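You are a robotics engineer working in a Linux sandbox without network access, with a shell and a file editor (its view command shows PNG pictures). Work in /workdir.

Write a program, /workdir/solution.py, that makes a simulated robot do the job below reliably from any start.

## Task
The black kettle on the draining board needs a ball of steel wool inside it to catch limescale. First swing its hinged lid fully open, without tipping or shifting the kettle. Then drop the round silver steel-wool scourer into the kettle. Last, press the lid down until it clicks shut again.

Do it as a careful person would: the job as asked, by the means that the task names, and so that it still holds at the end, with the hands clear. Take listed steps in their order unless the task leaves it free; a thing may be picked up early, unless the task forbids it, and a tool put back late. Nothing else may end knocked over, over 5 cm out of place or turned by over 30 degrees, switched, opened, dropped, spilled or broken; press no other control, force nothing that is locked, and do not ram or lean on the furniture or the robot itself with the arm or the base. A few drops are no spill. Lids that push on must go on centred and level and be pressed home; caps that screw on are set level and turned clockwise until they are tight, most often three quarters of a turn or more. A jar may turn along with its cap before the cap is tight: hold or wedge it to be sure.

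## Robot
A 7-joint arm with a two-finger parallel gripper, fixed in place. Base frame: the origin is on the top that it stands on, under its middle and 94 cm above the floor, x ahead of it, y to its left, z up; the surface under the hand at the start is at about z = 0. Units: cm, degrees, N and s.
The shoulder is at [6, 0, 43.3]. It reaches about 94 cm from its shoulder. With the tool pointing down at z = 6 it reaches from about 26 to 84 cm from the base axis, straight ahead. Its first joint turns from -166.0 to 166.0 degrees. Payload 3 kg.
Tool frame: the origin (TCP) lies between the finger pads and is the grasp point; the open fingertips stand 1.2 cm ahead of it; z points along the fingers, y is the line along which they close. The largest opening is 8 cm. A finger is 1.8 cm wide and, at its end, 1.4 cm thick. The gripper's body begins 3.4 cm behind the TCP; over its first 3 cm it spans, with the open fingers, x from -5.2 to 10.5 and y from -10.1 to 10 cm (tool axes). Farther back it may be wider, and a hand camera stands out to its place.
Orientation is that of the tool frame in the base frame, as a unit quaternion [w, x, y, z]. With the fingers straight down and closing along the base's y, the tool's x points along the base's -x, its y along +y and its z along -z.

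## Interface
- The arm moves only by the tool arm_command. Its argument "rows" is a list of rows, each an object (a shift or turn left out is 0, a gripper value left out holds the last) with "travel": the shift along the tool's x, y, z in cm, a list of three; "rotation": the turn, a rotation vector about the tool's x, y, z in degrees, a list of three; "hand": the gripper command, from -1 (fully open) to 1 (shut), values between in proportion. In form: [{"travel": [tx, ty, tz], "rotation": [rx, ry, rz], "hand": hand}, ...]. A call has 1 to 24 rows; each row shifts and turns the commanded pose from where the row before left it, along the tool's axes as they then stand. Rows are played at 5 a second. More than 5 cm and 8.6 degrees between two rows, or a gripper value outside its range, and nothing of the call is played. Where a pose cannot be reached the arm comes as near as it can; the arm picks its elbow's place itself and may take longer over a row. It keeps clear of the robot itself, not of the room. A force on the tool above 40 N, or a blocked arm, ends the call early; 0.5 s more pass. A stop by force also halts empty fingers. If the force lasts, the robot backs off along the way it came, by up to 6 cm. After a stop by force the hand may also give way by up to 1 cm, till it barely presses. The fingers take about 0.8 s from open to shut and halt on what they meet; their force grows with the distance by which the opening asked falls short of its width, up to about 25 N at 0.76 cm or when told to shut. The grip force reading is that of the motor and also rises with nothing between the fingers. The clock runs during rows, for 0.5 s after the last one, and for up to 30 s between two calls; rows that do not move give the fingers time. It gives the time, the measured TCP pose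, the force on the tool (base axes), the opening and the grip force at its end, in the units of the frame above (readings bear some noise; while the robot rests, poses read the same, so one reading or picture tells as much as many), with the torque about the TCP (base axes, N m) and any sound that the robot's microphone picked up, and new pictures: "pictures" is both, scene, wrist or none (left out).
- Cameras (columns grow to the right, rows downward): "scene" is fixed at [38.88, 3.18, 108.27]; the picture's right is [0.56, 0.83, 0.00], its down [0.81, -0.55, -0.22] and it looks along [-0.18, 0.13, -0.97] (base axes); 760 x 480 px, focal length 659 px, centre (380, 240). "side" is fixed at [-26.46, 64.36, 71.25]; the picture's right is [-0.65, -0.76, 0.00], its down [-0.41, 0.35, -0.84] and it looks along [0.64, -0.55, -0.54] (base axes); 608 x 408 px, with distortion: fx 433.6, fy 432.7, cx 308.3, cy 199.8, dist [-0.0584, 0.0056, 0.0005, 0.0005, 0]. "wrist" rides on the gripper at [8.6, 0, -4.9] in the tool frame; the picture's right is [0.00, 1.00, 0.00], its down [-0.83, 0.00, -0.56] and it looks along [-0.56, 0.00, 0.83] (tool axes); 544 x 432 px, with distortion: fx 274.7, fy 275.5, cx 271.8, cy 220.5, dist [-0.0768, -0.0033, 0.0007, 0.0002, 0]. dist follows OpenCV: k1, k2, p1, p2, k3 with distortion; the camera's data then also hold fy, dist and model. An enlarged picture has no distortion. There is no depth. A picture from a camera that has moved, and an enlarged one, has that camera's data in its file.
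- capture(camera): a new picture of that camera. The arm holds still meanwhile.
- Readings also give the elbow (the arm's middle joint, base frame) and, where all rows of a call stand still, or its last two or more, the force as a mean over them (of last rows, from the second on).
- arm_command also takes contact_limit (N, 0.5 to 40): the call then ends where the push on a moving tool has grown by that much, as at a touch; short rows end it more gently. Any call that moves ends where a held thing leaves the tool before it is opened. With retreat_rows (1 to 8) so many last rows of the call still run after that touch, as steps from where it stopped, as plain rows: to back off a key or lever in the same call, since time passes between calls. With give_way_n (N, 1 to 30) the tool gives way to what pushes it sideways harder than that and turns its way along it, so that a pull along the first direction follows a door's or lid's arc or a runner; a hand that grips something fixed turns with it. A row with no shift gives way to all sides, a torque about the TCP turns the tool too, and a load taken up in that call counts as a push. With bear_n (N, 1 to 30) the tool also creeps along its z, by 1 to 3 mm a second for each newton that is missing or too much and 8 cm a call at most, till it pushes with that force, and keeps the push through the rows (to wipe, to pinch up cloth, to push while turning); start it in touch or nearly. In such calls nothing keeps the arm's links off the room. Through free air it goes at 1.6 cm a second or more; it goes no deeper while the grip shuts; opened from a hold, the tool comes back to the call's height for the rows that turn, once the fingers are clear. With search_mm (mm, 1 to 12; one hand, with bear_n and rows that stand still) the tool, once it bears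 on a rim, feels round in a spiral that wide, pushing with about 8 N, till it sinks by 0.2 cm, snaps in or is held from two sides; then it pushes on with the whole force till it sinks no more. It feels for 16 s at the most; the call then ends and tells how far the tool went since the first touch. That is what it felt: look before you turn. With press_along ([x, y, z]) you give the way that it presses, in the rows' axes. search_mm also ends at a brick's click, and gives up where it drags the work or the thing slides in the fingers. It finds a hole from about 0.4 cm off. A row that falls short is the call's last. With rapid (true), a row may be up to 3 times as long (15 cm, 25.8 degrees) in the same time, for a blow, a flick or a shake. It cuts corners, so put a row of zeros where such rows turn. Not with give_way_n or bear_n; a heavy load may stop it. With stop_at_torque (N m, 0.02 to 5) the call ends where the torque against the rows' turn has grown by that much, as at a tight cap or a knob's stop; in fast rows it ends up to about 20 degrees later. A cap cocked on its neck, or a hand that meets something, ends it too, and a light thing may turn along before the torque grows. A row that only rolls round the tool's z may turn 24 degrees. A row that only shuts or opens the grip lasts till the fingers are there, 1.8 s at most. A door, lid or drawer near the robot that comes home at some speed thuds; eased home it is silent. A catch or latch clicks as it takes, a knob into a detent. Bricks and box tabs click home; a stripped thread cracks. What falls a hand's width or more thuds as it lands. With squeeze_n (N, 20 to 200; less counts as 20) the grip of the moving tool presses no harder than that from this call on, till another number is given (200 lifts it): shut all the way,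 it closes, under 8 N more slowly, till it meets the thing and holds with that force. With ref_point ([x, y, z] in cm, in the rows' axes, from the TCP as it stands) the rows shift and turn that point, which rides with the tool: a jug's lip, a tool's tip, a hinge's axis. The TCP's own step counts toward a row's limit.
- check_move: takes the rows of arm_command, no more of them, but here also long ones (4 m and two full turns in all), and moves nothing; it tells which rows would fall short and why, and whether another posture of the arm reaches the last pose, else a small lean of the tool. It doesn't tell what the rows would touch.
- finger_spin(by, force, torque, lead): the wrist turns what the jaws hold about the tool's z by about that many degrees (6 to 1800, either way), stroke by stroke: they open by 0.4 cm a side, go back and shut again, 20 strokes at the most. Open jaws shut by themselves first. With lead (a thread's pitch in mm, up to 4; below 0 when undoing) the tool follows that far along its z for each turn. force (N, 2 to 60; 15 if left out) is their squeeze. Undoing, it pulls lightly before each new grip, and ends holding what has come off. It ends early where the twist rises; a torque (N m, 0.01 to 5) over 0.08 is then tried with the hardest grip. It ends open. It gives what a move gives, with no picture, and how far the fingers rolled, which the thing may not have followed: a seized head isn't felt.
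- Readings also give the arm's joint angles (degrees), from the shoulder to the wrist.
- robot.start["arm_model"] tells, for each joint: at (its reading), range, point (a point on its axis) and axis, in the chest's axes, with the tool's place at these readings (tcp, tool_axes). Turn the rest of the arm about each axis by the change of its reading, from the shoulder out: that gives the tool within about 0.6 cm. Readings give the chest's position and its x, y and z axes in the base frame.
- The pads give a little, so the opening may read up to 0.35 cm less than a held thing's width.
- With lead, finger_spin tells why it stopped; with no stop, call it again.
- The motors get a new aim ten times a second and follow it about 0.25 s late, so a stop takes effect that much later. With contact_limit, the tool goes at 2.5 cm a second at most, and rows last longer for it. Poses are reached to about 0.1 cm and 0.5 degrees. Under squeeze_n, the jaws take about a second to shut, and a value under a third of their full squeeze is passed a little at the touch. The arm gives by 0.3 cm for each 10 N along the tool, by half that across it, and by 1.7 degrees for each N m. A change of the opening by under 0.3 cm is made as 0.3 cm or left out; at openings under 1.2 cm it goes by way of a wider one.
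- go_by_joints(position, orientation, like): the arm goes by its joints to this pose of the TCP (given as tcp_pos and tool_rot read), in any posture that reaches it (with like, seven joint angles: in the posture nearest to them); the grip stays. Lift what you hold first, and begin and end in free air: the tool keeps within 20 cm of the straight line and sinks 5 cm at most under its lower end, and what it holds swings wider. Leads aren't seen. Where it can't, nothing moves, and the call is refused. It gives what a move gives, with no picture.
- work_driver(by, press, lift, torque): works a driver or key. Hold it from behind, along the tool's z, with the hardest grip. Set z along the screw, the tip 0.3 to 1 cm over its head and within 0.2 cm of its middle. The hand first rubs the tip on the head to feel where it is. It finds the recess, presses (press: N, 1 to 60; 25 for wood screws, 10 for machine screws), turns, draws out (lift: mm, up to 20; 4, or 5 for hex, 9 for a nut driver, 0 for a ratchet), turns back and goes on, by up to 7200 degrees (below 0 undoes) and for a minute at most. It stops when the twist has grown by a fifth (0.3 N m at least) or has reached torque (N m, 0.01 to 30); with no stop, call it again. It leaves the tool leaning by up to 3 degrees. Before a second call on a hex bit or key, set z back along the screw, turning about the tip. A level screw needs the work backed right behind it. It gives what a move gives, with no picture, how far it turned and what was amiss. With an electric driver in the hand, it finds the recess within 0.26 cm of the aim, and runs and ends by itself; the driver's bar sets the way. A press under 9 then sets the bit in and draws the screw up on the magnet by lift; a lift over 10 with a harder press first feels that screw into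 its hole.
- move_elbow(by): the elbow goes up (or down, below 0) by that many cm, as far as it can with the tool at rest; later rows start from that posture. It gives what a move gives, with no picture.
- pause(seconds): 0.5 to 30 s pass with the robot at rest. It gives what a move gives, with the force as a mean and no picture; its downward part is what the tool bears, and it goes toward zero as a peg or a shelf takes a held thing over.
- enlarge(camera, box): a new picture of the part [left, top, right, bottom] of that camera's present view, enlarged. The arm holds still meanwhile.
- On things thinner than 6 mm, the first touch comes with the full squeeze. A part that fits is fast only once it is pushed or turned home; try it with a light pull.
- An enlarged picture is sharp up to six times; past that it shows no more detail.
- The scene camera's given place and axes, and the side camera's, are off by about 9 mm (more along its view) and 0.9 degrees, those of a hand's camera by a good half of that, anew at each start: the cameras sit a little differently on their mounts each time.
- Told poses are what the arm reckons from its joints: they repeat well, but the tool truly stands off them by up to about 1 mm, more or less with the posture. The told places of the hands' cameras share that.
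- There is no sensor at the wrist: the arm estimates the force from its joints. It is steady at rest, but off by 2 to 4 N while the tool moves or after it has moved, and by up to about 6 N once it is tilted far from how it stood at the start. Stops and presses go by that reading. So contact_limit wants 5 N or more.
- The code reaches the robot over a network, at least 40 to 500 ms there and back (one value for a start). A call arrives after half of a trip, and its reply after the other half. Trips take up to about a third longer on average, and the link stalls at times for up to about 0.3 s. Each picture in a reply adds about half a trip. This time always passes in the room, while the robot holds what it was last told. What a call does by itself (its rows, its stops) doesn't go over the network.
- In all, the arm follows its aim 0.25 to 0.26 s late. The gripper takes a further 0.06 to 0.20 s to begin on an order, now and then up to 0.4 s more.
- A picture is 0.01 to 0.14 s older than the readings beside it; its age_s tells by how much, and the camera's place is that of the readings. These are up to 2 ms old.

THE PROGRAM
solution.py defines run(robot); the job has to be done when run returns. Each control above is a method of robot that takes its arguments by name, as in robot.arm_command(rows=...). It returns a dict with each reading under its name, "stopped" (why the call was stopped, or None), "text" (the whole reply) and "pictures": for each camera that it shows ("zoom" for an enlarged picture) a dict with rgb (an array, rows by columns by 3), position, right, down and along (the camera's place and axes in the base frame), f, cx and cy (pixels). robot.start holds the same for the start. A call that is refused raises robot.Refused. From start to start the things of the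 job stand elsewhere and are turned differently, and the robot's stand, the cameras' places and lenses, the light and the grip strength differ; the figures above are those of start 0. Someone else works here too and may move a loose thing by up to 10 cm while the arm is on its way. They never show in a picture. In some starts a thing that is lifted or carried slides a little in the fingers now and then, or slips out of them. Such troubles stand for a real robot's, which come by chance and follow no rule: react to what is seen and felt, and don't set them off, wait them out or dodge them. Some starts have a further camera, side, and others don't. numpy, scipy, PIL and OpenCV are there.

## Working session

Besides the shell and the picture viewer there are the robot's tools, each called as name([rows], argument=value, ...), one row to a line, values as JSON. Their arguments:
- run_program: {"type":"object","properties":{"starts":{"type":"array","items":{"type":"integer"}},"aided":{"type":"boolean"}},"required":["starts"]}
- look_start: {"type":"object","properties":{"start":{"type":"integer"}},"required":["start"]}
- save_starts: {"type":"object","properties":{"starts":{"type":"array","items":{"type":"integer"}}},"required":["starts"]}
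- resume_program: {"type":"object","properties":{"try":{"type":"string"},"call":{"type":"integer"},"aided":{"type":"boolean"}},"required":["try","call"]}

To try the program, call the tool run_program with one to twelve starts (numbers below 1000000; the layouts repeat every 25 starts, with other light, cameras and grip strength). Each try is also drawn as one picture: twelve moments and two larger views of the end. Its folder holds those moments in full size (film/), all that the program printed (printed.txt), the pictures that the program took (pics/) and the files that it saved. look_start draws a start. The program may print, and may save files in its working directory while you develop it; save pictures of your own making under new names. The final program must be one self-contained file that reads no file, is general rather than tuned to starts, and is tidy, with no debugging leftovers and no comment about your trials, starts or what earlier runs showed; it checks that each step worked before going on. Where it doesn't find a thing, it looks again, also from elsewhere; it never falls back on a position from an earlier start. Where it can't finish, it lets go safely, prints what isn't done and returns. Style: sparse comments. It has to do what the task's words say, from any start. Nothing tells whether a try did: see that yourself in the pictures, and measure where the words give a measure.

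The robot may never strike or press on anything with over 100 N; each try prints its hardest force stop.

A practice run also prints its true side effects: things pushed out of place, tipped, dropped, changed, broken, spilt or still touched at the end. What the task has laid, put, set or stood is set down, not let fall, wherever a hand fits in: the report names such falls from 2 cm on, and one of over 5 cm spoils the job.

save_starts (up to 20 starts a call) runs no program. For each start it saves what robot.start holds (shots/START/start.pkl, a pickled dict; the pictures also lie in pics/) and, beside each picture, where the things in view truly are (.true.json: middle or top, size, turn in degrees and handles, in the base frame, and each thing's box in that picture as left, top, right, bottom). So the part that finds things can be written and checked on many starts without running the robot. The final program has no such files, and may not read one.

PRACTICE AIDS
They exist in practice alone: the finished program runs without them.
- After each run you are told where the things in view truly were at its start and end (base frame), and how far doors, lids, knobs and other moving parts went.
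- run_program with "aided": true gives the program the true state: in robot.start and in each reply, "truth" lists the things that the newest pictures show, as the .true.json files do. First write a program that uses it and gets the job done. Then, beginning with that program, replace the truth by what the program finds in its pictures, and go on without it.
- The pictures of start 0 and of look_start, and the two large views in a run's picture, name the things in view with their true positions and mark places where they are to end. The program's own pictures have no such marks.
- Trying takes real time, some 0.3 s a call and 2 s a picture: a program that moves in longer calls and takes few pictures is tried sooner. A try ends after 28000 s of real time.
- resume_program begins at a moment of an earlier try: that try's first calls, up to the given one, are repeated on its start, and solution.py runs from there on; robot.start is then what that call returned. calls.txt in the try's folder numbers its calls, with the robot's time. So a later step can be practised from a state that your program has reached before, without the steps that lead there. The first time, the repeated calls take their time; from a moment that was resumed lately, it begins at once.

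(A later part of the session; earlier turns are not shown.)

```bash
cd /workdir; cat src/h_plan.py src/i_robot.py
```

```text
# ---------------------------------------------------------------- obstacles and paths

LEAST_GAP = 1.2
JOINT_WEIGHTS = np.array([0.7, 0.7, 0.4, 0.7, 0.3, 0.3, 0.15])


def box_distance(points, low, high):
    out = np.abs(points - (np.add(low, high) / 2)) - np.subtract(high, low) / 2
    return np.linalg.norm(np.maximum(out, 0), axis=-1) + np.minimum(out.max(-1), 0)


def pillar_distance(points, centre, radius, top):
    side = np.linalg.norm(points[..., :2] - centre[:2], axis=-1) - radius
    above = points[..., 2] - top
    return np.hypot(np.maximum(side, 0), np.maximum(above, 0)) + np.minimum(np.maximum(side, above), 0)


class Room:
    """What the arm has to keep clear of. On its way it stays above everything that may stand on the top."""
    PLATE = ([-20.5, -13.0, 6.5], [15.2, 22.3, 10.2])
    POST = np.array([-17.0, 18.0])
    CANOPY = 23.0
    # Allowance for switches and sockets on the walls, and least gap to anything: from ample to tight.
    MARGINS = ((1.5, LEAST_GAP), (1.2, 0.9), (0.2, 0.6))

    def __init__(self):
        self.walls, self.wall, self.bottles, self.kettle = [], None, [], None
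        self.fittings, self.margin = self.MARGINS[0]

    def free_top(self, places):
        free = box_distance(places + 8 * UP, *self.PLATE) > 2
        return free if self.wall is None else free & (places @ self.wall[0] < self.wall[1] - 2)

    def clearance(self, centres, radii, work):
        """The smallest gap between the robot's balls and anything else, for each posture.

        `work` is what the fingers are about to touch: "lid", "scourer" or None.
        """
        gap = np.minimum(box_distance(centres, *self.PLATE), pillar_distance(centres, self.POST, 2.7, 200))
        fittings = self.fittings * np.minimum(np.interp(centres[..., 2] + radii, [24, 29], [0, 1]),
                                              np.interp(centres[..., 2] - radii, [42, 50], [1, 0.3]))
        for normal, distance in self.walls:
            gap = np.minimum(gap, distance - centres @ normal - fittings)
        for bottle in self.bottles:
            gap = np.minimum(gap, pillar_distance(centres, bottle, BOTTLE_RADIUS, BOTTLE_HEIGHT))
        if work is None:
            gap = np.minimum(gap, centres[..., 2] - self.CANOPY)
            if self.kettle and self.kettle.lid > AJAR:
                gap = np.minimum(gap, pillar_distance(centres, self.kettle.place(HINGE), 12, 30.5))
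        else:
            gap[:, FINGERS:] = np.minimum(gap, centres[..., 2])[:, FINGERS:]
            # The kettle is known closely, so a gap to it counts double.
            first = FINGERS if work == "lid" else 0
            to_kettle = 2 * self.kettle.distance(centres) - radii + self.margin - 0.7
            gap[:, first:] = np.minimum(gap, to_kettle)[:, first:]
        return (gap - radii).min(1)


class Planner:
    LIMIT_MARGIN = np.array([8, 5, 8, 3, 8, 5, 9])

    def __init__(self, kinematics, room):
        self.kinematics, self.room = kinematics, room

    def polar(self, positions, axes):
        """Bearing, radius, height, wrist roll and lean: coordinates in which the arm moves evenly."""
        out = (positions - self.kinematics.shoulder) * [1, 1, 0]
        yaw, lean = yaw_and_lean(axes)
        roll = wrap(bearing(out) - yaw + 45) - 45
        return np.c_[bearing(out), np.linalg.norm(out, axis=1), positions[:, 2], roll,
                     (lean * unit(out)).sum(1), (lean * np.cross(UP, unit(out))).sum(1)]

    def poses(self, polar):
        out = heading(polar[..., 0])
        position = self.kinematics.shoulder * [1, 1, 0] + out * polar[..., 1:2] + UP * polar[..., 2:3]
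        lean = out * polar[..., 4:5] + np.cross(UP, out) * polar[..., 5:6]
        return position, tool_axes(polar[..., 0] - polar[..., 3], lean)

    def overreach(self, joints, positions):
        """Zero for postures that reach their poses and keep off the joints' limits, else by how much they don't."""
        kin = self.kinematics
        beyond = np.maximum(kin.low + self.LIMIT_MARGIN - joints, joints - kin.high + self.LIMIT_MARGIN).max(1)
        return np.maximum(beyond, 0) + 3 * np.maximum(np.linalg.norm(kin.forward(joints)[0] - positions, axis=1) - 0.2, 0)

    def postures(self, positions, axes, swivel=0.0):
        """Postures for an array of poses, and whether each is within reach.

        `swivel` is the forearm's roll: at 0 the elbow is up, else it swings to one side.
        """
        polar = self.polar(positions, axes)
        joints = np.tile([0.0, -20, 0, 145, 0, 55, 0], (len(polar), 1))
        joints[:, 0], joints[:, 6] = polar[:, 0], polar[:, 3]
        joints = self.kinematics.solve(joints, positions, axes, 10)
        if np.any(swivel):
            for _ in range(4):
                joints[:, 4] += swivel / 4
                joints = self.kinematics.solve(joints, positions, axes, 3, held=[4])
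        return joints, self.overreach(joints, positions) == 0

    def gaps(self, joints, opening, load=0.0, work=None):
        """Clearance in each posture, also from the robot itself. `load` is the radius of what the fingers hold."""
        centres, radii = self.kinematics.body(joints.reshape(-1, 7), opening)
        if load:
            centres[:, 0], radii[0] = centres[:, :FINGERS].mean(1), load
        hand = slice(FINGERS + len(HAND) + 3)
        own = pillar_distance(centres[:, hand], np.array([4.0, 0.0]), 9.0, 36)
        for k in (-1, -2):
            own = np.minimum(own, np.linalg.norm(centres[:, hand] - centres[:, k, None], axis=-1) - radii[k])
        gaps = np.minimum(self.room.clearance(centres, radii, work), (own - radii[hand]).min(1))
        return gaps.reshape(joints.shape[:-1])

    def route(self, joints, goal, opening, load=0.0):
        """Postures between which the joints can go straight to `goal`, or None."""
        def costs(a, b):
            gaps = self.gaps(np.linspace(a, b, 14, axis=1), opening, load)
            length = np.linalg.norm((b - a) * JOINT_WEIGHTS, axis=1)
            clear = gaps.min(1) > np.minimum(LEAST_GAP, gaps[:, [0, -1]].min(1) - 0.3)
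            return np.where(clear, 8 + length * (1 + np.maximum(5 - gaps, 0) ** 2).mean(1), np.inf)

        if costs(joints[None], goal[None])[0] < 10 + 2.5 * np.linalg.norm((goal - joints) * JOINT_WEIGHTS):
            return [goal]
        first, last = self.polar(*self.kinematics.forward(np.array([joints, goal]))[:2])
        for seed in range(3):
            random, count = np.random.default_rng(seed), 500
            nodes, totals, ways = joints[None], np.zeros(1), [[]]
            for share in (0.0, 0.35, 0.65, 1.0, None):
                if share is None:
                    layer = goal[None]
                else:
                    polar = first + share * (last - first) + random.normal(0, [12, 6, 6, 15, 10, 10], (count, 6))
                    polar[:, 3] = random.choice([first[3], last[3], 0, -180], count) + random.normal(0, 20, count)
                    layer, reached = self.postures(*self.poses(polar), random.normal(0, 10, count))
                    gaps = self.gaps(layer, opening, load)
                    detour = np.linalg.norm((layer - joints - share * (goal - joints)) * JOINT_WEIGHTS, axis=1)
                    order = np.argsort(detour * random.uniform(0.3, 1, count) + 4 * np.maximum(5 - gaps, 0) ** 2)
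                    layer = layer[[k for k in order if reached[k] and gaps[k] > 1.6][:12 + 8 * seed]]
                    if not len(layer):
                        continue
                through = totals + costs(np.tile(nodes, (len(layer), 1)), np.repeat(layer, len(nodes), 0)).reshape(len(layer), -1)
                ways += [ways[k] + [node] for k, node in zip(through.argmin(1), layer)]
                nodes, totals = np.vstack([nodes, layer]), np.r_[totals, through.min(1)]
            if np.isfinite(totals[-1]):
                return ways[-1]
        return None

    def viewpoints(self, joints, target, distance, slant, load=0.0, earlier=()):
        """Postures from which the hand camera sees `target`, the best first.

        Good ones look down at about `slant` from the vertical and differ from the `earlier` views.
        """
        random, count = np.random.default_rng(len(earlier)), 20000
        leans = random.uniform(0, 32, count)
        axes = tool_axes(random.uniform(0, 360, count), heading(random.uniform(0, 360, count)) * leans[:, None])
        right, down = random.uniform(-0.5, 0.5, count), random.uniform(-0.5, 0.0, count)
        ray = unit(CAMERA_ALONG + np.outer(right, CAMERA_RIGHT) + np.outer(down, np.cross(CAMERA_ALONG, CAMERA_RIGHT)))
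        sight, far = np.einsum("nij,nj->ni", axes, ray), random.uniform(1.0, 1.5, count)
        cameras = target - sight * (distance * far)[:, None]
        off = abs(np.degrees(np.arccos(-sight[:, 2])) - slant)
        keep = np.argsort(off * random.uniform(0.05, 1, count))[:1500]
        axes, cameras = axes[keep], cameras[keep]
        postures, reached = self.postures(cameras - axes @ CAMERA_AT, axes)
        gaps = self.gaps(postures, 8.0, load)
        score = (4 * np.minimum(gaps, 5) - 0.08 * abs(postures - joints).max(1)
                 - ((1 if slant else 3) * off + 30 * far + 10 * abs(right) + 0.2 * leans)[keep])
        if earlier:
            score += 0.3 * np.min([np.minimum(abs(wrap(bearing(axes[:, :, 1]) - bearing(v.axes[0]))), 70)
                                   + 4 * np.minimum(np.linalg.norm(cameras - v.position, axis=1), 12)
                                   for v in earlier], 0)
        sight_lines = np.linspace(cameras, np.broadcast_to(target, cameras.shape), 20)
        for bottle in self.room.bottles:
            score -= 40 * (pillar_distance(sight_lines, bottle, 7, BOTTLE_HEIGHT).min(0) < 0)
        if self.room.kettle and self.room.kettle.distance(target) > 1:
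            score -= 40 * (self.room.kettle.distance(sight_lines[:-2]).min(0) < 3)
        good = reached & (gaps > 2.2) & (postures[:, 1] > -58)
        return [postures[k] for k in np.argsort(-score) if good[k]][:8]

    def assess(self, positions, axes, swivel, opening, work, load, lids):
        """First posture, smallest gap, overreach and penalty of paths (path, step) that begin in free air."""
        kettle, gaps, over = self.room.kettle, [], 0
        joints = first = self.postures(positions[:, 0], axes[:, 0], swivel)[0]
        last = positions.shape[1] - 1
        for step in range(last + 1):
            if lids is not None:
                self.room.kettle = kettle.with_lid(lids[step])
            joints = self.kinematics.solve(joints, positions[:, step], axes[:, step], 3)
            over = np.maximum(over, self.overreach(joints, positions[:, step]))
            free = step == 0 or (step == last and lids is not None)
            gaps.append(self.gaps(joints, opening, load) if free else self.gaps(joints, opening, work=work))
        self.room.kettle = kettle
        lack = np.maximum(4.5 - np.array(gaps), 0)
        return first, np.min(gaps, 0), over, lack.max(0) ** 2 + 0.2 * lack.mean(0)

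    def best_paths(self, joints, ranges, paths_of, opening, work, load=0.0, lids=None):
        """Searches a family of paths for clear ones; returns their parameters and first postures, the best first.

        `paths_of` turns parameters within `ranges` into poses and a cost. `lids` is the lid's angle at each pose.
        """
        random = np.random.default_rng(0)
        low, high = np.array(ranges + [(-85, 85)], float).T
        leaders = []
        for spread in (None, 0.15, 0.1, 0.08, 0.05, 0.03, 0.02, 0.01) * 3:
            if spread:
                parents = np.repeat([entry[1] for entry in leaders], 600 // len(leaders), 0)
                trials = np.clip(random.normal(parents, spread * (high - low)), low, high)
            elif leaders and leaders[0][3] > 1.7:
                break
            else:
                trials = random.uniform(low, high, (2000, len(low)))
            poses, costs = paths_of(*trials.T[:-1])
            positions, axes = (np.stack(np.broadcast_arrays(*part), 1) for part in zip(*poses))
            first, gaps, over, penalty = self.assess(positions, axes, trials[:, -1], opening, work, load, lids)
            costs = (costs + penalty + 10 * (over > 0) + 5 * over + 20 * np.maximum(self.room.margin + 0.2 - gaps, 0)
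                     + (first[:, 4] / 45) ** 2 + 0.004 * abs(first - joints).max(1))
            pool = sorted(leaders + list(zip(costs, trials, first, np.where(over > 0, -1, gaps))), key=lambda p: p[0])
            leaders = []
            for entry in pool:
                if all(abs((entry[1] - other[1]) / (high - low)).max() > 0.2 for other in leaders):
                    leaders.append(entry)
                    if len(leaders) == 12:
                        break
        self.leaders = leaders  # DEV
        return [(values[:-1], posture) for _, values, posture, gap in leaders if gap > self.room.margin]


def rows_along(position, axes, path, step, swing):
    """Rows for arm_command through the poses of `path`, skipping those that lie very close."""
    rows = []
    for k, (goal, goal_axes) in enumerate(path):
        rotation = turn_of(axes.T @ goal_axes)
        size = max(np.linalg.norm(goal - position) / step, np.linalg.norm(rotation) / swing)
        if size < 0.5 and k < len(path) - 1:
            continue
        count = max(1, int(np.ceil(size)))
        for _ in range(count):
            rows.append({"travel": (axes.T @ (goal - position) / count).tolist(),
                         "rotation": (rotation / count).tolist()})
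            axes = axes @ turn(rotation / count)
        position = goal
    return rows


# ---------------------------------------------------------------- moving and looking

class Arm:
    def __init__(self, robot, room):
        self.robot, self.reading = robot, robot.start
        self.sounds = ""
        self.load = 0.0
        self.mount = np.zeros(6)
        self.kinematics = Kinematics(robot.start)
        self.planner = Planner(self.kinematics, room)

    @property
    def pose(self):
        return pose_of(self.reading)

    @property
    def joints(self):
        return np.array(self.reading["joint angles"], float)

    @property
    def opening(self):
        return self.reading["gripper_width"]

    @property
    def force(self):
        return np.array(self.reading["contact_force"], float)

    def note(self, reply):
        self.reading = reply
        self.sounds += str(reply.get("heard") or "")
        if reply["stopped"] or reply.get("heard"): print("  STOP/HEARD", reply["stopped"], reply.get("heard"), reply["tcp_pos"], reply["contact_force"], reply["gripper_width"])  # DEV
        if reply["stopped"]:
            self.reading = self.robot.pause(seconds=0.5)
            self.sounds += str(self.reading.get("heard") or "")
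        return not reply["stopped"]

    def slide(self, path, step=2.0, swing=6.0, **options):
        """Takes the tool through the poses in straight lines. False if something stopped it."""
        rows = rows_along(*self.pose, path, step, swing)
        return all(self.note(self.robot.arm_command(rows=rows[k:k + 24], **options)) for k in range(0, len(rows), 24))

    def nudge(self, shift):
        self.note(self.robot.arm_command(rows=[{"travel": (shift @ self.pose[1]).tolist()}]))

    def set_fingers(self, opening):
        self.note(self.robot.arm_command(rows=[{"hand": float(np.clip(1 - opening / 4, -1, 1))}]))

    def travel(self, goal):
        """Goes round the obstacles to a posture. False if there is no way or the arm was stopped."""
        stops = self.planner.route(self.joints, goal, self.opening, self.load)
        if stops is None:
            print("  NO ROUTE", self.joints.round(), goal.round())  # DEV
            return False
        for stop in stops:
            hops = int(np.ceil(max(abs(stop - self.joints)[:6].max() / 60, 1)))
            for posture in np.linspace(self.joints, stop, hops + 1)[1:]:
                position, axes = (v[0] for v in self.kinematics.forward(posture[None])[:2])
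                try:
                    done = self.note(self.robot.go_by_joints(
                        position=position.tolist(), like=posture.tolist(),
                        orientation=np.roll(Rotation.from_matrix(axes).as_quat(), 1).tolist()))
                except self.robot.Refused:
                    print("  REFUSED", posture.round(), sys.exc_info()[1])  # DEV
                    return False
                if not done or abs(self.joints - posture).max() > 6:
                    print("  TRAVEL FAILED", self.reading["text"], position, posture.round())  # DEV
                    return False
        return True

    def view_of(self, camera, picture):
        centres, radii = self.kinematics.body(self.joints[None], self.opening)
        count = FINGERS if camera == "wrist" else len(radii)
        view = View(picture, (centres[0, :count], radii[:count]), on_hand=camera == "wrist").remount(self.mount)
        if self.load:
            position, axes = self.pose
            view.hide(position + np.outer([-2, 0, 2], axes[:, 0]), np.full(3, 2.0))
        return view

    def look(self, camera="wrist"):
        reply = self.robot.capture(camera=camera)
        DEV.shot(self, camera, reply)  # DEV
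        return self.view_of(camera, reply["pictures"][camera])

    def look_at(self, target, distance, slant, earlier=()):
        for posture in self.planner.viewpoints(self.joints, target, distance, slant, self.load, earlier):
            if self.travel(posture):
                return self.look()
        return None
```

```bash
cd /workdir; cat src/j_moves.py src/k_sight.py
```

```text
# ---------------------------------------------------------------- the hand's paths

KNOB_WIDTH, KNOB_TOP, KNOB_OPENING, KNOB_APPROACH = 2.25, 22.7, 4.6, 7.5
SCOURER_LOAD = 4.2


def about(axis, angle):
    return turn(np.multiply.outer(angle, np.eye(3)[axis]))


def scaled(amount, vector):
    return np.asarray(amount)[..., None] * vector


def backed(pose, distance, upward=0.0):
    """The pose drawn back along the fingers, or by the share `upward` straight up."""
    position, axes = pose
    return position + distance * (scaled(upward, UP) - scaled(1 - upward, axes[..., 2])), axes


def knob_pose(kettle, angle, twist, shut, opened):
    """The tool on the knob at a lid angle. The knob swivels between the pads as the lid swings.

    `twist` turns the fingers off the hinge's line; `shut` and `opened` pitch them against the lid at its two ends.
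    """
    axes = kettle.axes @ about(1, angle) @ about(2, twist) @ about(1, shut + (opened - shut) * angle / OPEN) @ tool_axes(0.0)
    return backed((kettle.knob(angle) - 0.06 * angle / OPEN * UP, axes), 0.3)


def swing_path(kettle, angles, twist, shut, opened, upward_first, upward_last):
    """Down to the knob, along with it through the lid's angles, and away."""
    poses = [knob_pose(kettle, angle, twist, shut, opened) for angle in angles]
    return [backed(poses[0], KNOB_APPROACH, upward_first), *poses, backed(poses[-1], KNOB_APPROACH, upward_last)]


def plan_swing(planner, joints, first, last):
    kettle, angles = planner.room.kettle, np.linspace(first, last, 5)

    def paths_of(twist, shut, opened, *upward):
        poses = swing_path(kettle, angles, twist, shut, opened, *upward)
        off_hinge = np.degrees(np.arcsin(abs(np.sin(np.radians(twist)))))
        swivel = opened * np.sign(np.cos(np.radians(twist)))
        return poses, (off_hinge / 25) ** 2 + (shut / 20) ** 2 + ((swivel + 55) / 25) ** 2

    ranges = [(-90, 270), (-55, 55), (-100, 100), (0, 1), (0, 1)]
    return planner.best_paths(joints, ranges, paths_of, KNOB_OPENING, "lid", lids=np.r_[first, angles, last])


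def press_path(kettle, yaw, pitch, roll):
    """From above to where the shut fingertips stand on the knob of the shut lid."""
    axes = tool_axes(yaw) @ about(1, pitch) @ about(0, roll)
    touch = backed((kettle.place([KNOB[0], 0, KNOB_TOP]), axes), 1.2)
    return [backed(touch, 8, 1.0), touch]


def plan_press(planner, joints):
    def paths_of(yaw, pitch, roll):
        return press_path(planner.room.kettle, yaw, pitch, roll), (pitch / 10) ** 2 + (roll / 8) ** 2

    return planner.best_paths(joints, [(-180, 180), (-25, 25), (-20, 20)], paths_of, 0.0, "lid")


def pick_path(scourer, yaw, pitch, roll, aside, height, x, y, top_pitch, top_roll):
    """From above everything to just over the scourer, and on till the fingers stand round it."""
    def axes(share):
        return tool_axes(yaw) @ about(1, pitch + share * top_pitch) @ about(0, roll + share * top_roll)

    grasp = scourer + scaled(aside, heading(yaw)) + scaled(0.2 + 0.05 * abs(roll), UP), axes(0)
    near = backed(grasp, 5.5)[0]
    top = near * [1, 1, 0] + np.stack([x, y, height], -1)
    return [(near + share * (top - near), axes(share)) for share in (1, 0.75, 0.5, 0.25, 0)] + [grasp]


def plan_pick(planner, joints, scourer):
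    def paths_of(*values):
        usual = np.array([0, 0, 0, 0, 30, 0, 0, 0, 0])
        tolerance = np.array([np.inf, 18, 6, 0.5, 8, 10, 10, 15, 15])
        return pick_path(scourer, *values), (((np.transpose(values) - usual) / tolerance) ** 2).sum(1)

    ranges = [(-180, 180), (-45, 45), (-14, 14), (-0.9, 0.9), (30, 38), (-12, 12), (-12, 12), (-25, 25), (-25, 25)]
    return planner.best_paths(joints, ranges, paths_of, 8.0, "scourer", SCOURER_LOAD)


def drop_path(kettle, yaw, pitch, roll, height):
    """From above the open lid to the place over the mouth where the fingers let go."""
    axes = kettle.axes @ about(1, pitch) @ about(0, roll) @ tool_axes(yaw)
    top, release = kettle.place([-1.7, 0, 37]), kettle.place(scaled(height, UP) - [0.7, 0, 0])
    return [(position, axes) for position in np.linspace(top + 0 * release, release, 4)]


def plan_drop(planner, joints):
    def paths_of(yaw, pitch, roll, height):
        return drop_path(planner.room.kettle, yaw, pitch, roll, height), 0.9 * height + (pitch / 25) ** 2 + (roll / 20) ** 2

    return planner.best_paths(joints, [(-180, 180), (-35, 15), (-25, 25), (22.3, 29)], paths_of, 8.0, "scourer", SCOURER_LOAD)

# ---------------------------------------------------------------- keeping track of the scene

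class Sight:
    """Finds the wall, the kettle and the scourer, and keeps the room's model up to date."""

    def __init__(self, arm, room):
        self.arm, self.room = arm, room
        pictures = arm.robot.start["pictures"]
        self.fixed_cameras = [camera for camera in pictures if camera != "wrist"]
        self.views = [arm.view_of(camera, picture) for camera, picture in pictures.items()]
        self.start_body = arm.kinematics.body(arm.joints[None], arm.opening)
        self.things, self.wall_signs = [], []
        self.calibrated, self.sweeps = False, 0
        self.good_fit = 0.6                       # share of the kettle's outline that has to lie on edges

    def look(self, camera="wrist"):
        self.views.append(self.arm.look(camera))
        return self.views[-1]

    def look_at(self, target, distance, slant, earlier=()):
        view = self.arm.look_at(target, distance, slant, earlier)
        if view is not None:
            self.views.append(view)
        return view

    def look_afresh(self):
        self.views = []
        for camera in self.fixed_cameras + ["wrist"]:
            self.look(camera)

    def look_elsewhere(self):
        self.sweeps += 1
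        base = self.arm.kinematics.shoulder * [1, 1, 0]
        middle = np.mean(self.things + [self.start_body[0][0, 0]], 0)
        direction = bearing(middle - base) + (0, 35, -35, 70, -70, 105, -105)[self.sweeps % 7]
        self.look_at(base + 42 * heading(direction), 45, 25)
        self.look(self.fixed_cameras[0])

    def first_look(self):
        """Draws the hand in and up, which is safe before anything is known, for views that show the wall's depth."""
        position, axes = self.arm.pose
        out = (position - self.arm.kinematics.shoulder) * [1, 1, 0]
        inward = -unit(out) * np.clip(np.linalg.norm(out) - 30, 0, 8)
        for rise in (4, 10):
            self.arm.slide([(position + inward + rise * UP, axes)], step=3)
            self.look()
        self.look(self.fixed_cameras[0])
        self.things = [place for place, _ in self.candidates(kettle_score, 1.25, 0.6)[:1]]
        self.read_walls()

    def extent(self, normal, room_for_things):
        centres, radii = self.start_body
        return max([(centres[0] @ normal + radii).max(), 21.0] + [thing @ normal + room_for_things for thing in self.things])

    def read_walls(self):
        views = [view for view in self.views if view.on_hand][-10:]
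        normals = heading(room_yaw(views) + np.arange(0, 360, 90))
        self.wall_signs = [(normal, *find_wall(views, normal, self.extent(normal, 8))) for normal in normals]
        print("walls", [(round(float(bearing(n)), 1), round(d, 1), round(r)) for n, d, r in self.wall_signs])  # DEV
        normal, distance, relief = max(self.wall_signs, key=lambda sign: sign[2])
        if self.calibrated and relief > 100:
            self.room.wall = normal, distance
        self.set_limits()

    def set_limits(self):
        """Where no wall is seen, the arm stays within the span of the things and of its own first posture."""
        clearest = max(relief for _, _, relief in self.wall_signs)
        self.room.walls = []
        for normal, distance, relief in self.wall_signs:
            if self.room.wall is None:
                seen = relief > max(15, 0.6 * clearest)
                self.room.walls.append((normal, distance if seen else self.extent(normal, 8) + 4))
            elif relief == clearest:
                self.room.walls.append((normal, distance))
            elif normal @ self.room.wall[0] > -0.5:
                self.room.walls.append((normal, self.extent(normal, 20) + 3))
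        print("limits", [(round(float(bearing(n))), round(float(d), 1)) for n, d in self.room.walls])  # DEV

    def candidates(self, score, cell, least, centre=None, half=84, clear_of_kettle=False):
        places = grid(self.arm.kinematics.shoulder if centre is None else centre, half, cell)
        views, allowed = self.views[-12:], self.room.free_top(places)
        if clear_of_kettle:
            views = [view.without(*self.room.kettle.cover()) for view in views]
            allowed &= self.room.kettle.distance(places + 2 * UP) > 1.5
        return peaks(places, np.where(allowed, summed(views, places, score, 0.7), -np.inf), 7, least, 8)

    def search(self, name, candidates, examine):
        """Examines the likeliest places, and looks round when none is left."""
        dismissed = []
        for attempt in range(10):
            places = [place for place, _ in candidates()
                      if sum(np.linalg.norm(place - other) < 5 for other in dismissed) <= attempt // 6]
            print("search", name, [p.round(1) for p in places[:3]])  # DEV
            if places:
                found = examine(places[0])
                if found is not None:
                    return found
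                dismissed.append(places[0])
            if not places or attempt % 2:
                self.look_elsewhere()
        raise Failure(f"the {name} was not found")

    def find_kettle(self):
        kettle = self.search("kettle", lambda: self.candidates(kettle_score, 1.25, 0.15), self.examine_kettle)
        if self.room.wall is None:
            self.read_walls()
        for _ in range(2):
            if self.room.wall is None:
                normal = max(self.wall_signs, key=lambda sign: sign[2])[0]
                self.look_at(kettle.origin + 12 * normal + 8 * UP, 35, 45, self.views[-3:])
                self.read_walls()

    def examine_kettle(self, place):
        """Fits the kettle in several close views; the first such fit also calibrates the hand camera."""
        known, views = self.room.kettle, []
        wanted = 2 if self.calibrated else 4
        self.things = [place] + self.things[1:]
        self.set_limits()
        for _ in range(wanted + 3):
            view = self.look_at(place + 17 * UP, 24, 20, views[-3:])
            if view is None:
                return None
            places = grid(place, 13, 1.0)
            near = peaks(places, summed([view], places, kettle_score, 0.0), 7, 0.0, 1)
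            if not near:
                continue
            views = (views if np.linalg.norm(near[0][0] - place) < 3.5 else []) + [view]
            place = near[0][0]
            if len(views) < wanted:
                continue
            lids = (0.0,) if known is None else sorted({0.0, known.lid, OPEN})
            trials = [Kettle(*place[:2], yaw, lid) for yaw in range(0, 360, 8) for lid in lids]
            for trial in match_kettle(views[-wanted:], trials, 2.1)[:3]:
                kettle, mount, shares = fit_kettle(views[-wanted:], trial, self.arm.mount, not self.calibrated, trial.lid > 0)
                print("kettle fit", kettle.state.round(2), mount.round(2), shares.round(2), DEV.kettle_error(kettle))  # DEV
                if shares.mean() > self.good_fit and shares.min() > 0.8 * self.good_fit:
                    self.arm.mount, self.calibrated = mount, True
                    for view in self.views:
                        view.remount(mount)
                    self.room.kettle, self.things[0] = kettle.with_lid(kettle.lid), kettle.origin
                    self.set_limits()
                    return kettle
            self.good_fit = max(self.good_fit - 0.03, 0.45)
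        return None

    def kettle_in_place(self, view=None):
        """Whether the hand camera shows the kettle and its lid about as they are believed to be; refines its place."""
        known = self.room.kettle
        kettle, _, shares = fit_kettle([view or self.look()], known, self.arm.mount, False, known.lid > AJAR, (5, 3, 2.5))
        print("in place", (kettle.state - known.state).round(2), shares.round(2), DEV.kettle_error(kettle))  # DEV
        if shares[0] < 0.75 * self.good_fit or (abs(kettle.state - known.state) > [0.5, 0.5, 4, 3]).any():
            return False
        self.room.kettle = kettle.with_lid(known.lid)
        return True

    def find_scourer(self):
        scourer = self.search("scourer", lambda: self.candidates(scourer_score, 0.75, 0.2, clear_of_kettle=True),
                              self.examine_scourer)
        bottles = [found for found in self.candidates(bottle_score, 1.0, 0.25, scourer, 30, clear_of_kettle=True)
                   if np.linalg.norm((found[0] - scourer)[:2]) > 6]
        print("bottles", [(p.round(1), round(s, 2)) for p, s in bottles], DEV.truth("washing-up liquid bottle"))  # DEV
        self.room.bottles = [place for place, score in bottles[:2] if score > 0.6 * bottles[0][1]]
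        return scourer

    def spot_scourer(self, views, guess, half, heights=(0.0,)):
        views = [view.without(*self.room.kettle.cover()) for view in views]
        centre, match, texture = fit_scourer(views, guess, half, heights)
        print("scourer", centre.round(2), round(match, 2), round(texture, 3), DEV.truth("steel scourer"))  # DEV
        return centre if match > 0.25 and texture > 0.05 else None

    def examine_scourer(self, place):
        """Confirms the scourer from two sides, which also tells that it lies on the top and not in the sink."""
        centre, views = place + SCOURER_HEIGHT * UP, []
        for _ in range(4):
            view = (self.look_at(centre, 30, 18, views) or self.look_at(centre, 45, 45, views)
                    or self.look_at(centre, 56, 53, views))
            spot = None if view is None else self.spot_scourer([view], centre, 12)
            if spot is None:
                return None
            views = (views if np.linalg.norm(spot - centre) < 1.5 else []) + [view]
            centre, self.things = spot, self.things[:1] + [spot]
            self.set_limits()
            if len(views) == 2:
                return self.spot_scourer(views, centre, 1.5)
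        return None

    def look_inside(self):
        """Looks down through the mouth. Whether the scourer is in there, or None if the kettle isn't as expected."""
        view = self.look_at(self.room.kettle.place([-1, 0, 10]), 32, 0)
        if view is None or not self.kettle_in_place(view):
            return None
        kettle = self.room.kettle
        centre, match, texture = fit_scourer([view], kettle.place([0, 0, 6.5]), 2.5)
        print("inside", ((centre - kettle.origin) @ kettle.axes).round(1), round(match, 2), round(texture, 3), DEV.truth("steel scourer"))  # DEV
        return match > 0.1 and texture > 0.035
```

```bash
cd /workdir; cat src/l_job.py
```

```text
# ---------------------------------------------------------------- the job

class Job:
    TRIES = 5

    def __init__(self, robot):
        self.room = Room()
        self.arm = Arm(robot, self.room)
        self.planner = self.arm.planner
        self.sight = Sight(self.arm, self.room)
        self.picked_from = None

    def begin(self, plan, *details):
        """Plans a move, travels to where it begins and returns its parameters, or None."""
        for margins in Room.MARGINS:
            self.room.fittings, self.room.margin = margins
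            for values, posture in plan(self.planner, self.arm.joints, *details)[:5]:
                print("plan", plan.__name__, values.round(1), posture.round(), DEV.gap(self.planner, values), margins)  # DEV
                if self.arm.travel(posture):
                    return values
                if self.arm.load and not self.holds_scourer():
                    return None
        return None

    def holds_knob(self):
        return abs(self.arm.opening - KNOB_WIDTH) < 0.5

    def holds_scourer(self):
        return 2.0 < self.arm.opening < 7.0

    def lid_stands_open(self):
        return self.room.kettle.lid > OPEN - 3

    def find_kettle_again(self):
        self.sight.look_afresh()
        self.sight.find_kettle()

    def swing_lid(self, goal):
        """Carries the lid by its knob to an angle and lets go. False if that didn't work out."""
        arm, angles = self.arm, np.linspace(self.room.kettle.lid, goal, 21)
        arm.set_fingers(KNOB_OPENING)
        grip = self.begin(plan_swing, angles[0], goal)
        if grip is None:
            raise Failure("the hand has no room to swing the lid")
        for share in (0.55, 1.0):
            in_place = self.sight.kettle_in_place()
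            above, on_knob, *arc, away = swing_path(self.room.kettle, angles, *grip)
            stop = above[0] + share * (on_knob[0] - above[0]), on_knob[1]
            if not (in_place and arm.slide([stop], step=0.5, contact_limit=8)):
                arm.slide([above], step=1.0)
                return False
        arm.set_fingers(0)
        print("knob", arm.opening, arm.force, arm.joints.round())  # DEV
        carried = self.holds_knob() and arm.slide(arc, step=0.6, swing=3) and self.holds_knob()
        print("  arc", arm.opening, arm.force, (arm.pose[0] - arc[-1][0]).round(2), arm.joints.round())  # DEV
        arm.set_fingers(KNOB_OPENING)
        arm.slide([away if carried else backed(arm.pose, KNOB_APPROACH, np.mean(grip[-2:]))], step=1.0)
        if carried:
            self.room.kettle = self.room.kettle.with_lid(goal)
        return carried

    def open_lid(self):
        for _ in range(self.TRIES):
            if self.swing_lid(OPEN) and self.sight.look_inside() is not None:
                return
            self.find_kettle_again()
            if self.lid_stands_open():
                return
        raise Failure("the lid did not stay fully open")

    def pick_scourer(self):
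        """Finds the scourer and lifts it. False if it wasn't where it had been seen or didn't come along."""
        arm = self.arm
        arm.set_fingers(8)
        scourer = self.sight.find_scourer()
        way = self.begin(plan_pick, scourer)
        if way is None:
            raise Failure("the hand has no room to reach the scourer")
        for stage in (1, 3, 4):
            path = pick_path(scourer, *way)
            reached = arm.slide([path[stage]], step=1.0, contact_limit=10)
            seen = self.sight.spot_scourer([self.sight.look()], scourer, 2.5) if reached else None
            if seen is None or np.linalg.norm(seen - scourer) > 1.2:
                arm.slide([path[0]])
                return False
            scourer = seen
        top, *_, near, grasp = pick_path(scourer, *way)
        arm.slide([near], step=0.5)
        arm.slide([grasp], step=0.5, contact_limit=8)
        if np.linalg.norm(arm.pose[0] - grasp[0]) < 1.2:
            arm.set_fingers(0)
            print("grasp", arm.opening, arm.pose[0], arm.joints.round())  # DEV
        if self.holds_scourer() and arm.slide([near, top], step=1.5) and self.holds_scourer():
            arm.load, self.picked_from = SCOURER_LOAD, scourer
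            return True
        if self.holds_scourer():
            arm.slide([near, grasp], step=0.6, contact_limit=8)
        arm.set_fingers(8)
        arm.slide([near, top] if arm.pose[0][2] < near[0][2] else [top])
        return False

    def carries_scourer(self):
        if not self.holds_scourer():
            self.arm.load = 0.0
        return self.arm.load > 0

    def put_scourer_back(self):
        way = self.begin(plan_pick, self.picked_from)
        if way is not None:
            top, *_, near, grasp = pick_path(self.picked_from, *way)
            self.arm.slide([near, grasp], step=0.6, contact_limit=8)
            self.arm.set_fingers(8)
            self.arm.slide([near, top] if self.arm.pose[0][2] < near[0][2] else [top])

    def release_over_mouth(self):
        """Carries the scourer to the open kettle and lets go. It is put back where that can't be done."""
        arm = self.arm
        for _ in range(self.TRIES):
            way = self.begin(plan_drop)
            if way is not None and self.sight.kettle_in_place():
                top, *_, release = drop_path(self.room.kettle, *way)
                if arm.slide([release], step=0.6, contact_limit=8):
                    arm.set_fingers(8)
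                arm.slide([top], step=1.5)
            if not self.carries_scourer():
                return
            self.find_kettle_again()
            if not self.lid_stands_open():
                break
        if self.carries_scourer():
            self.put_scourer_back()

    def scourer_inside(self):
        for _ in range(self.TRIES):
            inside = self.sight.look_inside()
            if inside is not None:
                return inside
            self.find_kettle_again()
            if not self.lid_stands_open():
                self.open_lid()
        return False

    def drop_scourer(self):
        for _ in range(2 * self.TRIES):
            if self.pick_scourer():
                self.release_over_mouth()
                if self.carries_scourer():
                    break
                if self.scourer_inside():
                    return
            self.sight.look_afresh()
        raise Failure("the scourer did not get into the kettle")

    def press_lid(self):
        """Presses on the knob, a little harder at each step, until the catch clicks."""
        arm = self.arm
        arm.set_fingers(0)
        way = self.begin(plan_press)
        if way is None:
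            raise Failure("the hand has no room to press the lid")
        if not self.sight.kettle_in_place():
            return False
        above, (touch, axes) = press_path(self.room.kettle, *way)
        if arm.slide([(touch + 0.9 * UP, axes)], step=0.5, contact_limit=8):
            at_rest = arm.force[2]
            for _ in range(12):
                if "click" in arm.sounds or arm.force[2] - at_rest > 30 or arm.pose[0][2] < touch[2] - 0.6:
                    break
                arm.nudge(-0.3 * UP)
                print("  press", (arm.pose[0] - touch).round(2), arm.force)  # DEV
        arm.slide([above], step=0.6)
        return "click" in arm.sounds

    def close_lid(self):
        for _ in range(self.TRIES):
            if self.room.kettle.lid > AJAR:
                self.arm.sounds = ""
            if (self.room.kettle.lid <= AJAR or self.swing_lid(RESTING)) and self.press_lid():
                return
            self.find_kettle_again()
        raise Failure("the lid did not click shut")

    def give_up(self):
        """Sets down or lets go of whatever is held, and lifts the hand clear."""
        arm = self.arm
        with contextlib.suppress(Failure, arm.robot.Refused):
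            if self.carries_scourer():
                self.put_scourer_back()
            if not self.carries_scourer():
                arm.set_fingers(max(arm.opening, KNOB_OPENING))
            position, axes = arm.pose
            arm.slide([(position + max(33 - position[2], 0) * UP, axes)], step=0.5, contact_limit=10)


def run(robot):
    DEV.begin(robot)  # DEV
    job = Job(robot)
    steps = {"opening the lid": job.open_lid, "dropping the scourer in": job.drop_scourer,
             "pressing the lid shut": job.close_lid}
    try:
        job.sight.first_look()
        job.sight.find_kettle()
        for name in list(steps):
            print("==", name, job.arm.reading["clock"])  # DEV
            steps[name]()
            del steps[name]
    except (Failure, robot.Refused) as trouble:
        print(f"Not done: {', '.join(steps)} ({trouble}).")
        job.give_up()
    finally:  # DEV
        DEV.end(job)  # DEV
```

```bash
cd /workdir; cat src/c_view.py src/d_wall.py src/f_find.py
```

```text
# ---------------------------------------------------------------- pictures

class View:
    """A picture without distortion, with its camera and a mask of what the robot doesn't hide."""

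    def __init__(self, picture, robot_balls=None, on_hand=False):
        self.on_hand = on_hand
        u, _, vt = np.linalg.svd(np.array([picture[k] for k in ("right", "down", "along")], float))
        self.told = np.array(picture["position"], float), u @ vt
        self.position, self.axes = self.told
        self.f = picture["f"]
        self.lens = np.array([[self.f, 0, picture["cx"]], [0, picture.get("fy", self.f), picture["cy"]], [0, 0, 1]])
        self.rgb = np.ascontiguousarray(picture["rgb"], np.uint8)
        self.mask = np.ones(self.rgb.shape[:2], np.float32)
        if picture.get("dist") is not None:
            self.rgb = cv2.undistort(self.rgb, self.lens, np.array(picture["dist"], float))
            self.mask = cv2.undistort(self.mask, self.lens, np.array(picture["dist"], float))
        self.mask[[0, 1, -2, -1]] = self.mask[:, [0, 1, -2, -1]] = 0
        self.grey = cv2.cvtColor(self.rgb, cv2.COLOR_RGB2GRAY)
        self.smooth = blur(self.grey.astype(np.float32), 0.7)
        self.log = np.log(blur(self.grey.astype(np.float32), 1.0) + 12)
        self.texture = np.sqrt(np.maximum(cv2.cornerMinEigenVal(np.log(self.smooth + 12), 7), 0))
        if robot_balls is not None:
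            self.hide(*robot_balls)

    def remount(self, mount):
        """Corrects a hand camera by a shift and a turn in its own axes."""
        if self.on_hand:
            self.position, self.axes = self.told[0] + mount[:3] @ self.told[1], turn(mount[3:]) @ self.told[1]
        return self

    def project(self, points):
        local = (points - self.position) @ self.axes.T
        pixels = (local / np.maximum(local[..., 2:], 1e-3)) @ self.lens.T
        return np.where(local[..., 2:] > 1, np.clip(pixels[..., :2], -1e4, 1e4), -1e4)

    def rays(self, pixels):
        return unit(np.c_[pixels, np.ones(len(pixels))] @ np.linalg.inv(self.lens).T @ self.axes)

    def hide(self, centres, radii):
        depths = (centres - self.position) @ self.axes[2]
        for pixel, radius, depth in zip(self.project(centres), radii, depths):
            if depth > radius + 2:
                cv2.circle(self.mask, tuple(int(v) for v in pixel), int(1.25 * self.f * radius / depth + 3), 0, -1)

    def without(self, centres, radii):
        view = copy.copy(self)
        view.mask = self.mask.copy()
        view.hide(centres, radii)
        return view

    def warp(self, image, origin, step_u, step_v, size):
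        """The image on the grid origin + u * step_u + v * step_v."""
        plane = self.lens @ self.axes @ np.c_[step_u, step_v, origin - self.position]
        out = cv2.warpPerspective(image, plane, size, flags=cv2.INTER_LINEAR | cv2.WARP_INVERSE_MAP)
        depth = plane[2, 0] * np.arange(size[0]) + plane[2, 1] * np.arange(size[1])[:, None] + plane[2, 2]
        out[depth < 3] = 0
        return out


def sample(image, pixels):
    flat = pixels.reshape(-1, 2).astype(np.float32)
    padded = np.resize(flat, (-(-len(flat) // 1024), 1024, 2))
    values = cv2.remap(image, padded, None, cv2.INTER_LINEAR)
    return values.ravel()[:len(flat)].reshape(pixels.shape[:-1])


def blur(image, sigma):
    return cv2.GaussianBlur(image, (0, 0), sigma)


def contrast(view, points, normals, step):
    """How much brighter it is outside an outline than inside, from 0 to 1, and where that can be seen."""
    inner, outer = view.project(points - step * normals), view.project(points + step * normals)
    seen = (sample(view.mask, inner) > 0.9) & (sample(view.mask, outer) > 0.9)
    return np.clip((sample(view.log, outer) - sample(view.log, inner)) / 0.6, 0, 1) * seen, seen


def edges_near(view, points, normals, reach):
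    """Finds the dark-to-bright edge within `reach` pixels of each outline point."""
    pixels = view.project(points)
    outward = unit(view.project(points + 0.1 * normals) - pixels)
    offsets = np.arange(-reach - 1, reach + 1.1, 0.5)
    line = pixels[:, None] + offsets[:, None] * outward[:, None]
    profile = sample(view.smooth, line)
    slope = np.gradient(profile, axis=1)
    rise = slope / (np.minimum.accumulate(profile[:, ::-1], axis=1)[:, ::-1] + 25)
    k = 2 + np.argmax((rise * np.exp(-0.5 * (offsets / reach) ** 2))[:, 2:-2], axis=1)
    row = np.arange(len(k))
    weights = np.maximum(slope[row[:, None], k[:, None] + np.arange(-2, 3)], 1e-6) ** 2
    offset = offsets[k] + weights @ np.arange(-1, 1.1, 0.5) / weights.sum(1)
    seen = sample(view.mask, line).min(1) > 0.9
    return pixels + offset[:, None] * outward, outward, seen & (rise[row, k] > 0.035), seen


# ---------------------------------------------------------------- walls

def room_yaw(views):
    """The direction, modulo 90 degrees, that most level lines in the pictures take."""
    angles, weights = [], []
    for view in views:
        lines = cv2.createLineSegmentDetector().detect(view.grey)[0]
        if lines is None:
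            continue
        a, b = lines[:, 0, :2], lines[:, 0, 2:]
        normals = unit(np.cross(view.rays(a), view.rays(b)))
        length = np.linalg.norm(a - b, axis=1)
        good = (length > 25) & (abs(normals[:, 2]) > 0.08) & (sample(view.mask, (a + b) / 2) > 0.5)
        angles += list(bearing(normals[good]))
        weights += list((length * np.linalg.norm(normals[:, :2], axis=1))[good])
    trials = np.arange(0, 90, 0.25)
    off = (np.array(angles) - trials[:, None] + 45) % 90 - 45
    return trials[np.argmax(np.exp(-(off / 1.5) ** 2) @ np.array(weights))]


def wall_agreement(views, images, normal, distance):
    """How well the dark lines of the views coincide on an upright plane."""
    along, cell = np.cross(UP, normal), 0.5
    grid = (normal * distance - 90 * along + 4 * UP, cell * along, cell * UP, (360, 130))
    seen = []
    for view, image in zip(views, images):
        if view.position @ normal < distance - 5:
            mask = view.warp(view.mask, *grid) > 0.99
            if mask.sum() > 1000:
                lines = blur(view.warp(image, *grid), 1.0)
                seen.append(((lines - blur(lines, 5))[::2, ::2] * mask[::2, ::2], mask[::2, ::2]))
    total = 0.0
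    for (a, in_a), (b, in_b) in itertools.combinations(seen, 2):
        both = in_a & in_b
        if both.sum() > 200:
            a, b = a[both], b[both]
            total += a @ b / np.sqrt((a @ a) * (b @ b) + 1e-6) * np.sqrt(both.sum())
    return total


def dark_lines(view):
    ridge = cv2.morphologyEx(view.log, cv2.MORPH_BLACKHAT, np.ones((9, 9), np.uint8))
    return np.clip(ridge - 0.02, 0, 0.08) * (view.mask > 0.99)


def find_wall(views, normal, nearest):
    """The likeliest distance of a wall beyond `nearest`, and how clearly it shows."""
    lines, distances = [dark_lines(view) for view in views], np.arange(-6.0, 50) + nearest
    agreement = np.array([wall_agreement(views, lines, normal, d) for d in distances])
    relief = agreement - median_filter(agreement, 15, mode="nearest")
    k = 5 + np.argmax(relief[5:-1])
    weights = np.maximum(relief[k - 1:k + 2], 1e-6) ** 2
    return weights @ distances[k - 1:k + 2] / weights.sum(), relief[k]

# ---------------------------------------------------------------- searching the top

SCOURER = np.array([3.6, 3.6, 1.9])
SCOURER_HEIGHT = 1.8


def summed(views, places, score, slack):
    """Adds up the views' scores of each place, each with the slack that its camera's error calls for."""
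    cell = np.linalg.norm(places[0, 1] - places[0, 0])
    total = np.zeros(places.shape[:2], np.float32)
    for view in views:
        inside = sample(view.mask, view.project(places)) + sample(view.mask, view.project(places + 10 * UP)) > 0
        own = np.zeros_like(total)
        if inside.any():
            own[inside] = score(view, places[inside])
        size = 1 + 2 * int(slack * (1 if view.on_hand else 2) / cell + 0.5)
        total += 0.7 * cv2.dilate(own, np.ones((size, size), np.uint8)) + 0.3 * own
    return total


def peaks(places, scores, apart, least, count):
    places, scores, found = places.reshape(-1, 3), scores.ravel().copy(), []
    while len(found) < count and scores.max() > least:
        found.append((places[np.argmax(scores)], float(scores.max())))
        scores[np.linalg.norm(places - found[-1][0], axis=1) < apart] = -np.inf
    return found


def dark_within(view, image, inner, outer, full):
    """How evenly outlines (place, point) are darker inside than outside: above 0 for a match."""
    inner, outer = view.project(inner), view.project(outer)
    seen = (sample(view.mask, inner) > 0.9) & (sample(view.mask, outer) > 0.9)
    darker = np.clip((sample(image, outer) - sample(image, inner)) / full, -1, 1)
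    return ((darker - 0.4) * seen).mean(-1)


def kettle_score(view, places):
    out, eye = heading(np.arange(0.0, 360, 18)), view.position - places
    facing = eye @ out.T + 0.11 * eye[:, 2:] > BODY[0, 0]
    rings = np.where(facing[..., None], BODY[0, 0] * out + BODY[0, 1] * UP, LID[0] * out + LID[1] * UP)
    side = unit(np.cross(UP, eye))[:, None]
    flanks = np.concatenate([s * r * side + z * UP for s in (-1, 1) for r, z in ((7.3, 7), (6.6, 13))], 1)
    edge = np.concatenate([rings, flanks], 1)
    out = 1.6 * unit(edge * [1, 1, 0])
    return dark_within(view, view.log, places[:, None] + edge - out, places[:, None] + edge + out, 0.6)


def scourer_match(view, centres, width=0.25, count=16):
    """The scourer is darker and more finely patterned than what lies round it."""
    sight = unit((view.position - centres) / SCOURER)
    across = unit(np.cross(sight, view.axes[0]))[:, None]
    around = heading(np.arange(0, 360, 360 / count))
    edge = (around[:, :1] * across + around[:, 1:2] * np.cross(sight[:, None], across)) * SCOURER
    image = view.log - 15 * np.minimum(view.texture, 0.1)
    return dark_within(view, image, centres[:, None] + (1 - width) * edge, centres[:, None] + (1 + width) * edge, 1.2)


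def scourer_score(view, places):
    return scourer_match(view, places + SCOURER_HEIGHT * UP)


def bottle_score(view, places):
    """The washing-up liquid is violet, and darker than the top."""
    red, green, blue = np.log(blur(view.rgb.astype(np.float32), 1.2) + 20).transpose(2, 0, 1)
    tint = blue + 0.5 * red - 1.5 * green
    side = unit(np.cross(UP, view.position - places))[:, None]
    axis = places[:, None] + np.outer([2, 4.5, 7, 9.5], UP)
    inner = view.project(np.concatenate([axis - 1.2 * side, axis + 1.2 * side], 1))
    outer = view.project(np.concatenate([axis - 5.0 * side, axis + 5.0 * side], 1))
    seen = (sample(view.mask, inner) > 0.9) & (sample(view.mask, outer) > 0.9)
    violet = np.clip((sample(tint, inner) - sample(tint, outer)) / 0.25, -0.3, 1)
    darker = np.clip((sample(view.log, outer) - sample(view.log, inner)) / 0.5, -0.3, 1)
    both = ((0.7 * violet + 0.3 * darker - 0.25) * seen).reshape(-1, 2, 4).mean(2)
    return (both.min(1) + both.mean(1)) / 2


def wire_texture(view, centre):
    """The median strength of fine pattern on the top of a scourer at `centre`."""
    pixels = view.project(centre + np.vstack([ring(radius, 1.0, np.arange(0, 360, 10))[0] for radius in (1.8, 2.3, 2.8)]))
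    return float(np.median(sample(view.texture, pixels) * (sample(view.mask, pixels) > 0.9)))


def fit_scourer(views, guess, half, heights=(0.0,)):
    """The middle of the scourer near `guess`, and how well the worst of the views bears it out."""
    best = np.array(guess, float)
    for span, cell, levels, widths in ((half, 0.5, heights, (0.25,)), (0.8, 0.1, (0.0,), (0.1, 0.18, 0.28))):
        centres = np.vstack([grid(best, span, cell).reshape(-1, 3) + (best[2] + z) * UP for z in levels])
        scores = np.mean([scourer_match(view, centres, width, 32) for view in views for width in widths], 0)
        best = centres[scores >= scores.max() - 0.02].mean(0)
    return best, min(scourer_match(view, best[None])[0] for view in views), min(wire_texture(view, best) for view in views)
```

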